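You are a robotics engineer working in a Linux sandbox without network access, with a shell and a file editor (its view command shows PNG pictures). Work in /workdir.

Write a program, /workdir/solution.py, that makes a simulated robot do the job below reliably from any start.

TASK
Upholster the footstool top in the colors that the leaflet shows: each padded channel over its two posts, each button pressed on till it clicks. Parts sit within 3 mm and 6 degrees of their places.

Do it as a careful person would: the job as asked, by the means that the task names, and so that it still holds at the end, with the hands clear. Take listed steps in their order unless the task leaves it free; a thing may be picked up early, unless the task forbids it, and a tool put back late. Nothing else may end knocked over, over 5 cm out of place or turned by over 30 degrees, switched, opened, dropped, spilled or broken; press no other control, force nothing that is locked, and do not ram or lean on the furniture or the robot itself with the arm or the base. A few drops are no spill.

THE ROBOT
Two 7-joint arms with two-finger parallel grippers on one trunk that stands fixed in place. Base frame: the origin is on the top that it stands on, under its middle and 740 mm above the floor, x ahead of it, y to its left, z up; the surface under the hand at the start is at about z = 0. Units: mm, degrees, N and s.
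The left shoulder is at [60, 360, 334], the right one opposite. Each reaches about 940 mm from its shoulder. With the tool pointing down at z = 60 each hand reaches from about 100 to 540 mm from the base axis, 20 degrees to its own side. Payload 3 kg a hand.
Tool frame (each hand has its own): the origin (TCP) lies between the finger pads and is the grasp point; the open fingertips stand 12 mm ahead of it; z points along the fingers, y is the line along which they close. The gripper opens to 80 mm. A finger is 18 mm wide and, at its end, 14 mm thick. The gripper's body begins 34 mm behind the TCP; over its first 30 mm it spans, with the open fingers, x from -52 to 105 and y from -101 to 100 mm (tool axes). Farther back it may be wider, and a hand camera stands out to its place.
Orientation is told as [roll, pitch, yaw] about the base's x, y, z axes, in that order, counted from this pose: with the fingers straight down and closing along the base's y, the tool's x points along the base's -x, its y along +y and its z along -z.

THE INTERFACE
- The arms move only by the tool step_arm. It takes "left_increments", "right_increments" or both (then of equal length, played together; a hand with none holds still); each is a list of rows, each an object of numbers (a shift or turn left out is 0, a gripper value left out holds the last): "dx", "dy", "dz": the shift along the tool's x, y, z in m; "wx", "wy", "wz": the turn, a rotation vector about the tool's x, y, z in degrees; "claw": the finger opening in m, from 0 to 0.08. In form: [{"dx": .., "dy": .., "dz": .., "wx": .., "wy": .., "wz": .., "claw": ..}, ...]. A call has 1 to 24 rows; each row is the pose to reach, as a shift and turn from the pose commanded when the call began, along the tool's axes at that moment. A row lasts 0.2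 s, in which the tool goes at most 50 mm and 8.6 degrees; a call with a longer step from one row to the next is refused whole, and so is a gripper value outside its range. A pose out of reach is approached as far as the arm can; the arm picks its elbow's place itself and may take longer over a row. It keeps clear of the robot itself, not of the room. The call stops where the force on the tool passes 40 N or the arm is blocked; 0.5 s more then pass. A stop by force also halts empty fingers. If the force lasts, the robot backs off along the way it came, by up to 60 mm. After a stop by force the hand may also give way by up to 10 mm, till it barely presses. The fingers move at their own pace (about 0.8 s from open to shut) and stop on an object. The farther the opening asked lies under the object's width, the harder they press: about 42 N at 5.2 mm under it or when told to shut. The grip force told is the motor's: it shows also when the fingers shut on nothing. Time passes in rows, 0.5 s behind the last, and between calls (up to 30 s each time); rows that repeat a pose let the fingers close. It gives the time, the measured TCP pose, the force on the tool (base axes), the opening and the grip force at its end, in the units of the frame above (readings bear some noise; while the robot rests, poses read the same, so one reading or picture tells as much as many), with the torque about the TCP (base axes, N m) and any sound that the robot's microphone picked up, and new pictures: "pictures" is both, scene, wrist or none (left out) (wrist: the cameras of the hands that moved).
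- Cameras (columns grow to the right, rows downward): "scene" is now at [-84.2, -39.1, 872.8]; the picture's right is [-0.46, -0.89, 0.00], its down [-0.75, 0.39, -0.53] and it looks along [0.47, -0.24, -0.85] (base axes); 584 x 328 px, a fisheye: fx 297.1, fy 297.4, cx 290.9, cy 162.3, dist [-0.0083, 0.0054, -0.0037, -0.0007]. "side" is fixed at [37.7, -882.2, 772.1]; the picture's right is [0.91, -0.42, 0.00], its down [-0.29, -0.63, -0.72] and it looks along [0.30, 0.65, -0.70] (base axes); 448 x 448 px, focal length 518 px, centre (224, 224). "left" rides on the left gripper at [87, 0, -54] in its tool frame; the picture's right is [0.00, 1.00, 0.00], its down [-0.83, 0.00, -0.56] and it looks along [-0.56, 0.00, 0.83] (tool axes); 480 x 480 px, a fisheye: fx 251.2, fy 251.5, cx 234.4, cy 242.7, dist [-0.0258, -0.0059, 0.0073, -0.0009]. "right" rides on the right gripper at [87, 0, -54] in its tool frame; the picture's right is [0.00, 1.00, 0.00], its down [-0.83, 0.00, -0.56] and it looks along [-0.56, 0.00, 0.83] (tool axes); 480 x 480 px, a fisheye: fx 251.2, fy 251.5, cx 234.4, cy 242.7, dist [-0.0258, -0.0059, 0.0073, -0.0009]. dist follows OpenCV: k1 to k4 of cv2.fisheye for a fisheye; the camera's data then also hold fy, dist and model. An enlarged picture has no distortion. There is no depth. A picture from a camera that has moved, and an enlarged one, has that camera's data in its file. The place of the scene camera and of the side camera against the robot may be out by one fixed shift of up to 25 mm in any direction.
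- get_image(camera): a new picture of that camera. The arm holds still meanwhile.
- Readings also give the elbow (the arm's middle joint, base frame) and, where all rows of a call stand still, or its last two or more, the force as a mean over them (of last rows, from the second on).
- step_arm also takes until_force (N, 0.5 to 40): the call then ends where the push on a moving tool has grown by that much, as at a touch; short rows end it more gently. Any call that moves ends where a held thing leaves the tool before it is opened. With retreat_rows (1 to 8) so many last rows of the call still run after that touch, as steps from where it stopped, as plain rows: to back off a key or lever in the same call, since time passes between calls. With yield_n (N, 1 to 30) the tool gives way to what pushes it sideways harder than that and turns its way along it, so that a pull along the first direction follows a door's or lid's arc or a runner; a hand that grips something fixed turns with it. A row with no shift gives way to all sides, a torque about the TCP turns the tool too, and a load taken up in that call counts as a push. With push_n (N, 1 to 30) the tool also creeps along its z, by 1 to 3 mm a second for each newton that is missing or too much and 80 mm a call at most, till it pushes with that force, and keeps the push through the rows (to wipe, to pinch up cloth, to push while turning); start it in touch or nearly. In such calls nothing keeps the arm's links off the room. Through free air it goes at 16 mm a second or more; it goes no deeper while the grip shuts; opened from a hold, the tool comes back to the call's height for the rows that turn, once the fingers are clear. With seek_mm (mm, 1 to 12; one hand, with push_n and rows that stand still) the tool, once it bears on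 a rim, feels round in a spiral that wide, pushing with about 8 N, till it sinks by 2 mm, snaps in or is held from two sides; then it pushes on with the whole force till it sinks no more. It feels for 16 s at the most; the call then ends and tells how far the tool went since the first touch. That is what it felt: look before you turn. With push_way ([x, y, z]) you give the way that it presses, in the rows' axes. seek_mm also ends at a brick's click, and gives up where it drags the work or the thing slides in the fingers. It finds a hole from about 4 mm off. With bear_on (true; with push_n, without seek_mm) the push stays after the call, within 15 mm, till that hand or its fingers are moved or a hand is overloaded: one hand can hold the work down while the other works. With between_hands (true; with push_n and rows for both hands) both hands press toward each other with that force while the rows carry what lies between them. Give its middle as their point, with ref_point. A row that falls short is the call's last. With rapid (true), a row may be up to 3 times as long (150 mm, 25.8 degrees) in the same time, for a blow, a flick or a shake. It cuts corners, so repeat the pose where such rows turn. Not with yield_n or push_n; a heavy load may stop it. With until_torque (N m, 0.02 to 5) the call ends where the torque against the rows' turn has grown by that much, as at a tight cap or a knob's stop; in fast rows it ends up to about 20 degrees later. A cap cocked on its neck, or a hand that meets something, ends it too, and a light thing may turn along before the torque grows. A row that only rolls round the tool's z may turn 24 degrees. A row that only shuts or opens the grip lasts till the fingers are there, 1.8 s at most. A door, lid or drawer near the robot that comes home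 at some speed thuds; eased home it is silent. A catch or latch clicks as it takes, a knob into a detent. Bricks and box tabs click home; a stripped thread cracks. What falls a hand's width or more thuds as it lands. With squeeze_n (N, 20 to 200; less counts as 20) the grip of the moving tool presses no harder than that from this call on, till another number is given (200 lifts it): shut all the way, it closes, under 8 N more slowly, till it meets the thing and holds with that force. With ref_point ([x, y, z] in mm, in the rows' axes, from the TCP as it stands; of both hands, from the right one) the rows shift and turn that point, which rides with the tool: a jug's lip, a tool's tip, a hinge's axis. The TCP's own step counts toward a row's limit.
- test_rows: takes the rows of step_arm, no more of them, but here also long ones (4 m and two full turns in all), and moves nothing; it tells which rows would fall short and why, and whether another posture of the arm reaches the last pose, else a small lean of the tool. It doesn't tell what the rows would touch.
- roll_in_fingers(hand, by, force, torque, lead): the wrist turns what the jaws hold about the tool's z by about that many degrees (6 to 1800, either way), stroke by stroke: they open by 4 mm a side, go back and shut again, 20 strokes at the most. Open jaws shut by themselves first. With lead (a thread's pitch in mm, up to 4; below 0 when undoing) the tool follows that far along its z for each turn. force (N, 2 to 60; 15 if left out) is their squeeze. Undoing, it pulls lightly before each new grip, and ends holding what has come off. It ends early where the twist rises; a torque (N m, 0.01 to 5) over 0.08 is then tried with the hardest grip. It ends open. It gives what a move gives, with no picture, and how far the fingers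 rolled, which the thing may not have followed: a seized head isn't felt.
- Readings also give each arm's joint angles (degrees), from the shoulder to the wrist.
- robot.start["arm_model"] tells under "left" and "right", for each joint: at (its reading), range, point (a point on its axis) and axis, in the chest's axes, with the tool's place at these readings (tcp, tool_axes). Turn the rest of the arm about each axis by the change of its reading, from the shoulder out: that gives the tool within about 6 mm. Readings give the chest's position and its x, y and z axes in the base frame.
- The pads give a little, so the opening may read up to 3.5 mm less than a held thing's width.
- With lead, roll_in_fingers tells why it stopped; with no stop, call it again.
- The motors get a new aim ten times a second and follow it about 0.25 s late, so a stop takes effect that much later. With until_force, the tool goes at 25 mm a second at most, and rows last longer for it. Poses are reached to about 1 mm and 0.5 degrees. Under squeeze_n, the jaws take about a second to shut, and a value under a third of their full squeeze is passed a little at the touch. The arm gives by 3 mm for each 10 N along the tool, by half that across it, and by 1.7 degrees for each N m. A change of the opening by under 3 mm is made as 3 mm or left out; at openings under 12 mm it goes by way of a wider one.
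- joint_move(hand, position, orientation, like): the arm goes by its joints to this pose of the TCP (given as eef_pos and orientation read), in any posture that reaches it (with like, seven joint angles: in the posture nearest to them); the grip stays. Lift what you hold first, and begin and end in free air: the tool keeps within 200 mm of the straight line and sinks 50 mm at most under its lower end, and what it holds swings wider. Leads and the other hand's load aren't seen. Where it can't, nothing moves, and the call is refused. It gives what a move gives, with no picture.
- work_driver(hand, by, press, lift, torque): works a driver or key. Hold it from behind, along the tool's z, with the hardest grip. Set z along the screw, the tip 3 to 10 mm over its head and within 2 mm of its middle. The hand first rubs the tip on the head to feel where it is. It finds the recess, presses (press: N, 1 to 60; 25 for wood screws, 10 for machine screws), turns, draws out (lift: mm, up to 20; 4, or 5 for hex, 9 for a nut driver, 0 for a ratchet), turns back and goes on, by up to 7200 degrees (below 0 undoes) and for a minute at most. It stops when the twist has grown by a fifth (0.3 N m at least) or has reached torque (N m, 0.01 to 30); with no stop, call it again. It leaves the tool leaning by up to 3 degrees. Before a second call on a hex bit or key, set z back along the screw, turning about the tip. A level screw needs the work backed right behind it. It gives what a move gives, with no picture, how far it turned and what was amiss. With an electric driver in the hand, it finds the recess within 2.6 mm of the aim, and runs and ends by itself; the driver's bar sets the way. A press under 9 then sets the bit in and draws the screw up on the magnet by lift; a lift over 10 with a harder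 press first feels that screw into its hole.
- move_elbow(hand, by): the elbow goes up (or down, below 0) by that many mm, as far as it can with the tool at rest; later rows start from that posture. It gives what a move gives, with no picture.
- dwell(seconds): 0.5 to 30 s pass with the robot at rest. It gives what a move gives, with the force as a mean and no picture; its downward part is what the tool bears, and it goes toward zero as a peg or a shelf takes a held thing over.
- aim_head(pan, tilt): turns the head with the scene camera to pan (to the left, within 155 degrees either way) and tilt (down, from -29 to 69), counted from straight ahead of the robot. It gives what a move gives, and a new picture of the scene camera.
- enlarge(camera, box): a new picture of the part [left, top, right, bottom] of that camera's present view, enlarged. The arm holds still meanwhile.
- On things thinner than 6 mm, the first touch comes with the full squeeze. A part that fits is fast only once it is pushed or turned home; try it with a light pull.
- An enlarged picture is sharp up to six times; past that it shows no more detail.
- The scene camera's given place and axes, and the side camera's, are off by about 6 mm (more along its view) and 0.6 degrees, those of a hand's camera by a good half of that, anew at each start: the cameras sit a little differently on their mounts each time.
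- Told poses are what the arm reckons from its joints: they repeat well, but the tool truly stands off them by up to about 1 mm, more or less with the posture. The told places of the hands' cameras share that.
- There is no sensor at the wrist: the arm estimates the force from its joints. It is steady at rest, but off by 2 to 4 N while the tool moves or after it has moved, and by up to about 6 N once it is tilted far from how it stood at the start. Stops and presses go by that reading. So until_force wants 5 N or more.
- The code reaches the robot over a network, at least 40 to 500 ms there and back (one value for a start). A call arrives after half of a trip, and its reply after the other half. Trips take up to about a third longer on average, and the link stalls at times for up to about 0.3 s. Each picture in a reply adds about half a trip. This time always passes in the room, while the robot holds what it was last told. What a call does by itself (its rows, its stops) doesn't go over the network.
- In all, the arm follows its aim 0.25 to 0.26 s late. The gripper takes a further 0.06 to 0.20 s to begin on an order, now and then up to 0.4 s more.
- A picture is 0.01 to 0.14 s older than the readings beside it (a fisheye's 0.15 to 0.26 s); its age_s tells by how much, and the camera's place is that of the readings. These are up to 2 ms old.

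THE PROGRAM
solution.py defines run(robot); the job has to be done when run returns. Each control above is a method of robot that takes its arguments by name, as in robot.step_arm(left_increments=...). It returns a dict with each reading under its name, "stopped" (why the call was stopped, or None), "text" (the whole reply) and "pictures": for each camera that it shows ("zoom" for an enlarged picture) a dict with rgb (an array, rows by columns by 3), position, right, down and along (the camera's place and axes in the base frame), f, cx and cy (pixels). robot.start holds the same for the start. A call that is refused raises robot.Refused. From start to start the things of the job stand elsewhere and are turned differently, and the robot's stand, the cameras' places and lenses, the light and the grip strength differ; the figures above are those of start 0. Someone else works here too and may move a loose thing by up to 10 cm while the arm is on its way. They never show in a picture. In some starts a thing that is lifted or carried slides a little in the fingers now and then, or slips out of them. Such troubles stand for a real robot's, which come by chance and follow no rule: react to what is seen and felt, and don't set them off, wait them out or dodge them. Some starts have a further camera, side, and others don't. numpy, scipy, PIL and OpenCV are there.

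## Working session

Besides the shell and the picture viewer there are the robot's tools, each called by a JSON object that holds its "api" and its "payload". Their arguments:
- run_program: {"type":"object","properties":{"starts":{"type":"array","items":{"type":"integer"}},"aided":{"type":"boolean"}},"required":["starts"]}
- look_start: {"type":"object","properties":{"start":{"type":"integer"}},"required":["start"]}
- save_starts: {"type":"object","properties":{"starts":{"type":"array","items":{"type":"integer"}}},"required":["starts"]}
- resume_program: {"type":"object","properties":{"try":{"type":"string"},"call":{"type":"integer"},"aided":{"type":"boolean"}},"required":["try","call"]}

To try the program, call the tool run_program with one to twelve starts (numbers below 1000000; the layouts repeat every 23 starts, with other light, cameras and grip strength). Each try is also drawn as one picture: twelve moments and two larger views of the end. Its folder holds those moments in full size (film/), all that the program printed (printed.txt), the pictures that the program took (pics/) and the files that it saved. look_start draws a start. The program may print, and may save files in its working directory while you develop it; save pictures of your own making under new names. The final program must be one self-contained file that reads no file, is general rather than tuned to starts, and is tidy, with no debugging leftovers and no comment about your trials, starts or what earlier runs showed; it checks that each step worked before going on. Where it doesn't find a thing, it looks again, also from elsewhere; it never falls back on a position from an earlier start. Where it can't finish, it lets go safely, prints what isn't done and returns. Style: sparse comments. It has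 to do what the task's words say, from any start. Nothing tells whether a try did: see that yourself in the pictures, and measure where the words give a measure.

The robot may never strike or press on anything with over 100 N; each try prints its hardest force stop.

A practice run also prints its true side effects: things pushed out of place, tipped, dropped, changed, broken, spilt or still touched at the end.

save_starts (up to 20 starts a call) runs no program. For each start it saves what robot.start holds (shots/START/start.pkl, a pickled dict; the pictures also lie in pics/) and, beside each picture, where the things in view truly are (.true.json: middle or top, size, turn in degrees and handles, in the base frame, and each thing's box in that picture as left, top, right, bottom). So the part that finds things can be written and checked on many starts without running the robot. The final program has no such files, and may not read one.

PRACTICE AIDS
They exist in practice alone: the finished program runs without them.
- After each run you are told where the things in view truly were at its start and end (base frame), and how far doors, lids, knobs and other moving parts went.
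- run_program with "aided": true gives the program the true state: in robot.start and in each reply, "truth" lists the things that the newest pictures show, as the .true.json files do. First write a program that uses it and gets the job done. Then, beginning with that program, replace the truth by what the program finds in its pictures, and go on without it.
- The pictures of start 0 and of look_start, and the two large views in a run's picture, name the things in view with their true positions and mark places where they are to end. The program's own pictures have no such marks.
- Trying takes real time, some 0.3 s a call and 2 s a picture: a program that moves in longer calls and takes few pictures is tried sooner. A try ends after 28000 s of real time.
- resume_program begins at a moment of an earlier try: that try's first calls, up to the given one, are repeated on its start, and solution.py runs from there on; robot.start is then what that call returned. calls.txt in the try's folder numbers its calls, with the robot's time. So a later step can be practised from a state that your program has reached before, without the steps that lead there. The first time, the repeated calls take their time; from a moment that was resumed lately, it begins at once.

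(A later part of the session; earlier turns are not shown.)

View /workdir/v/a.png

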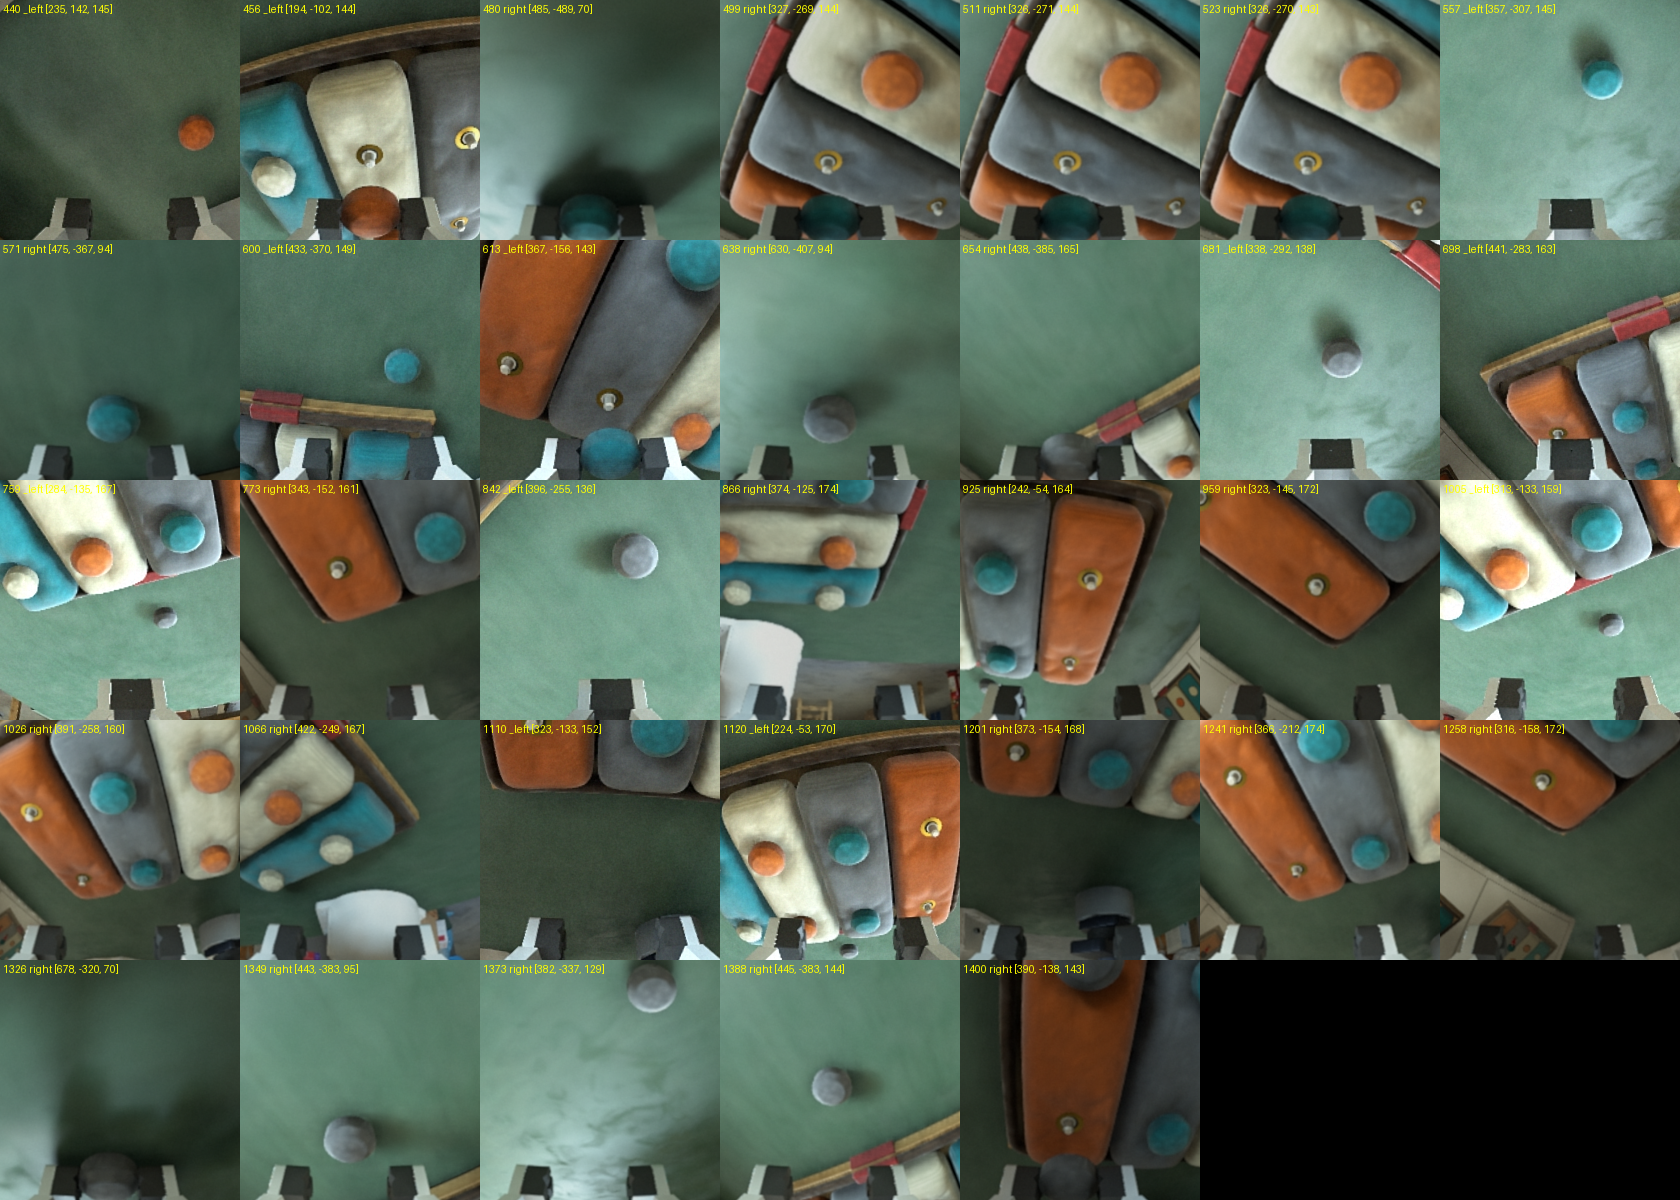

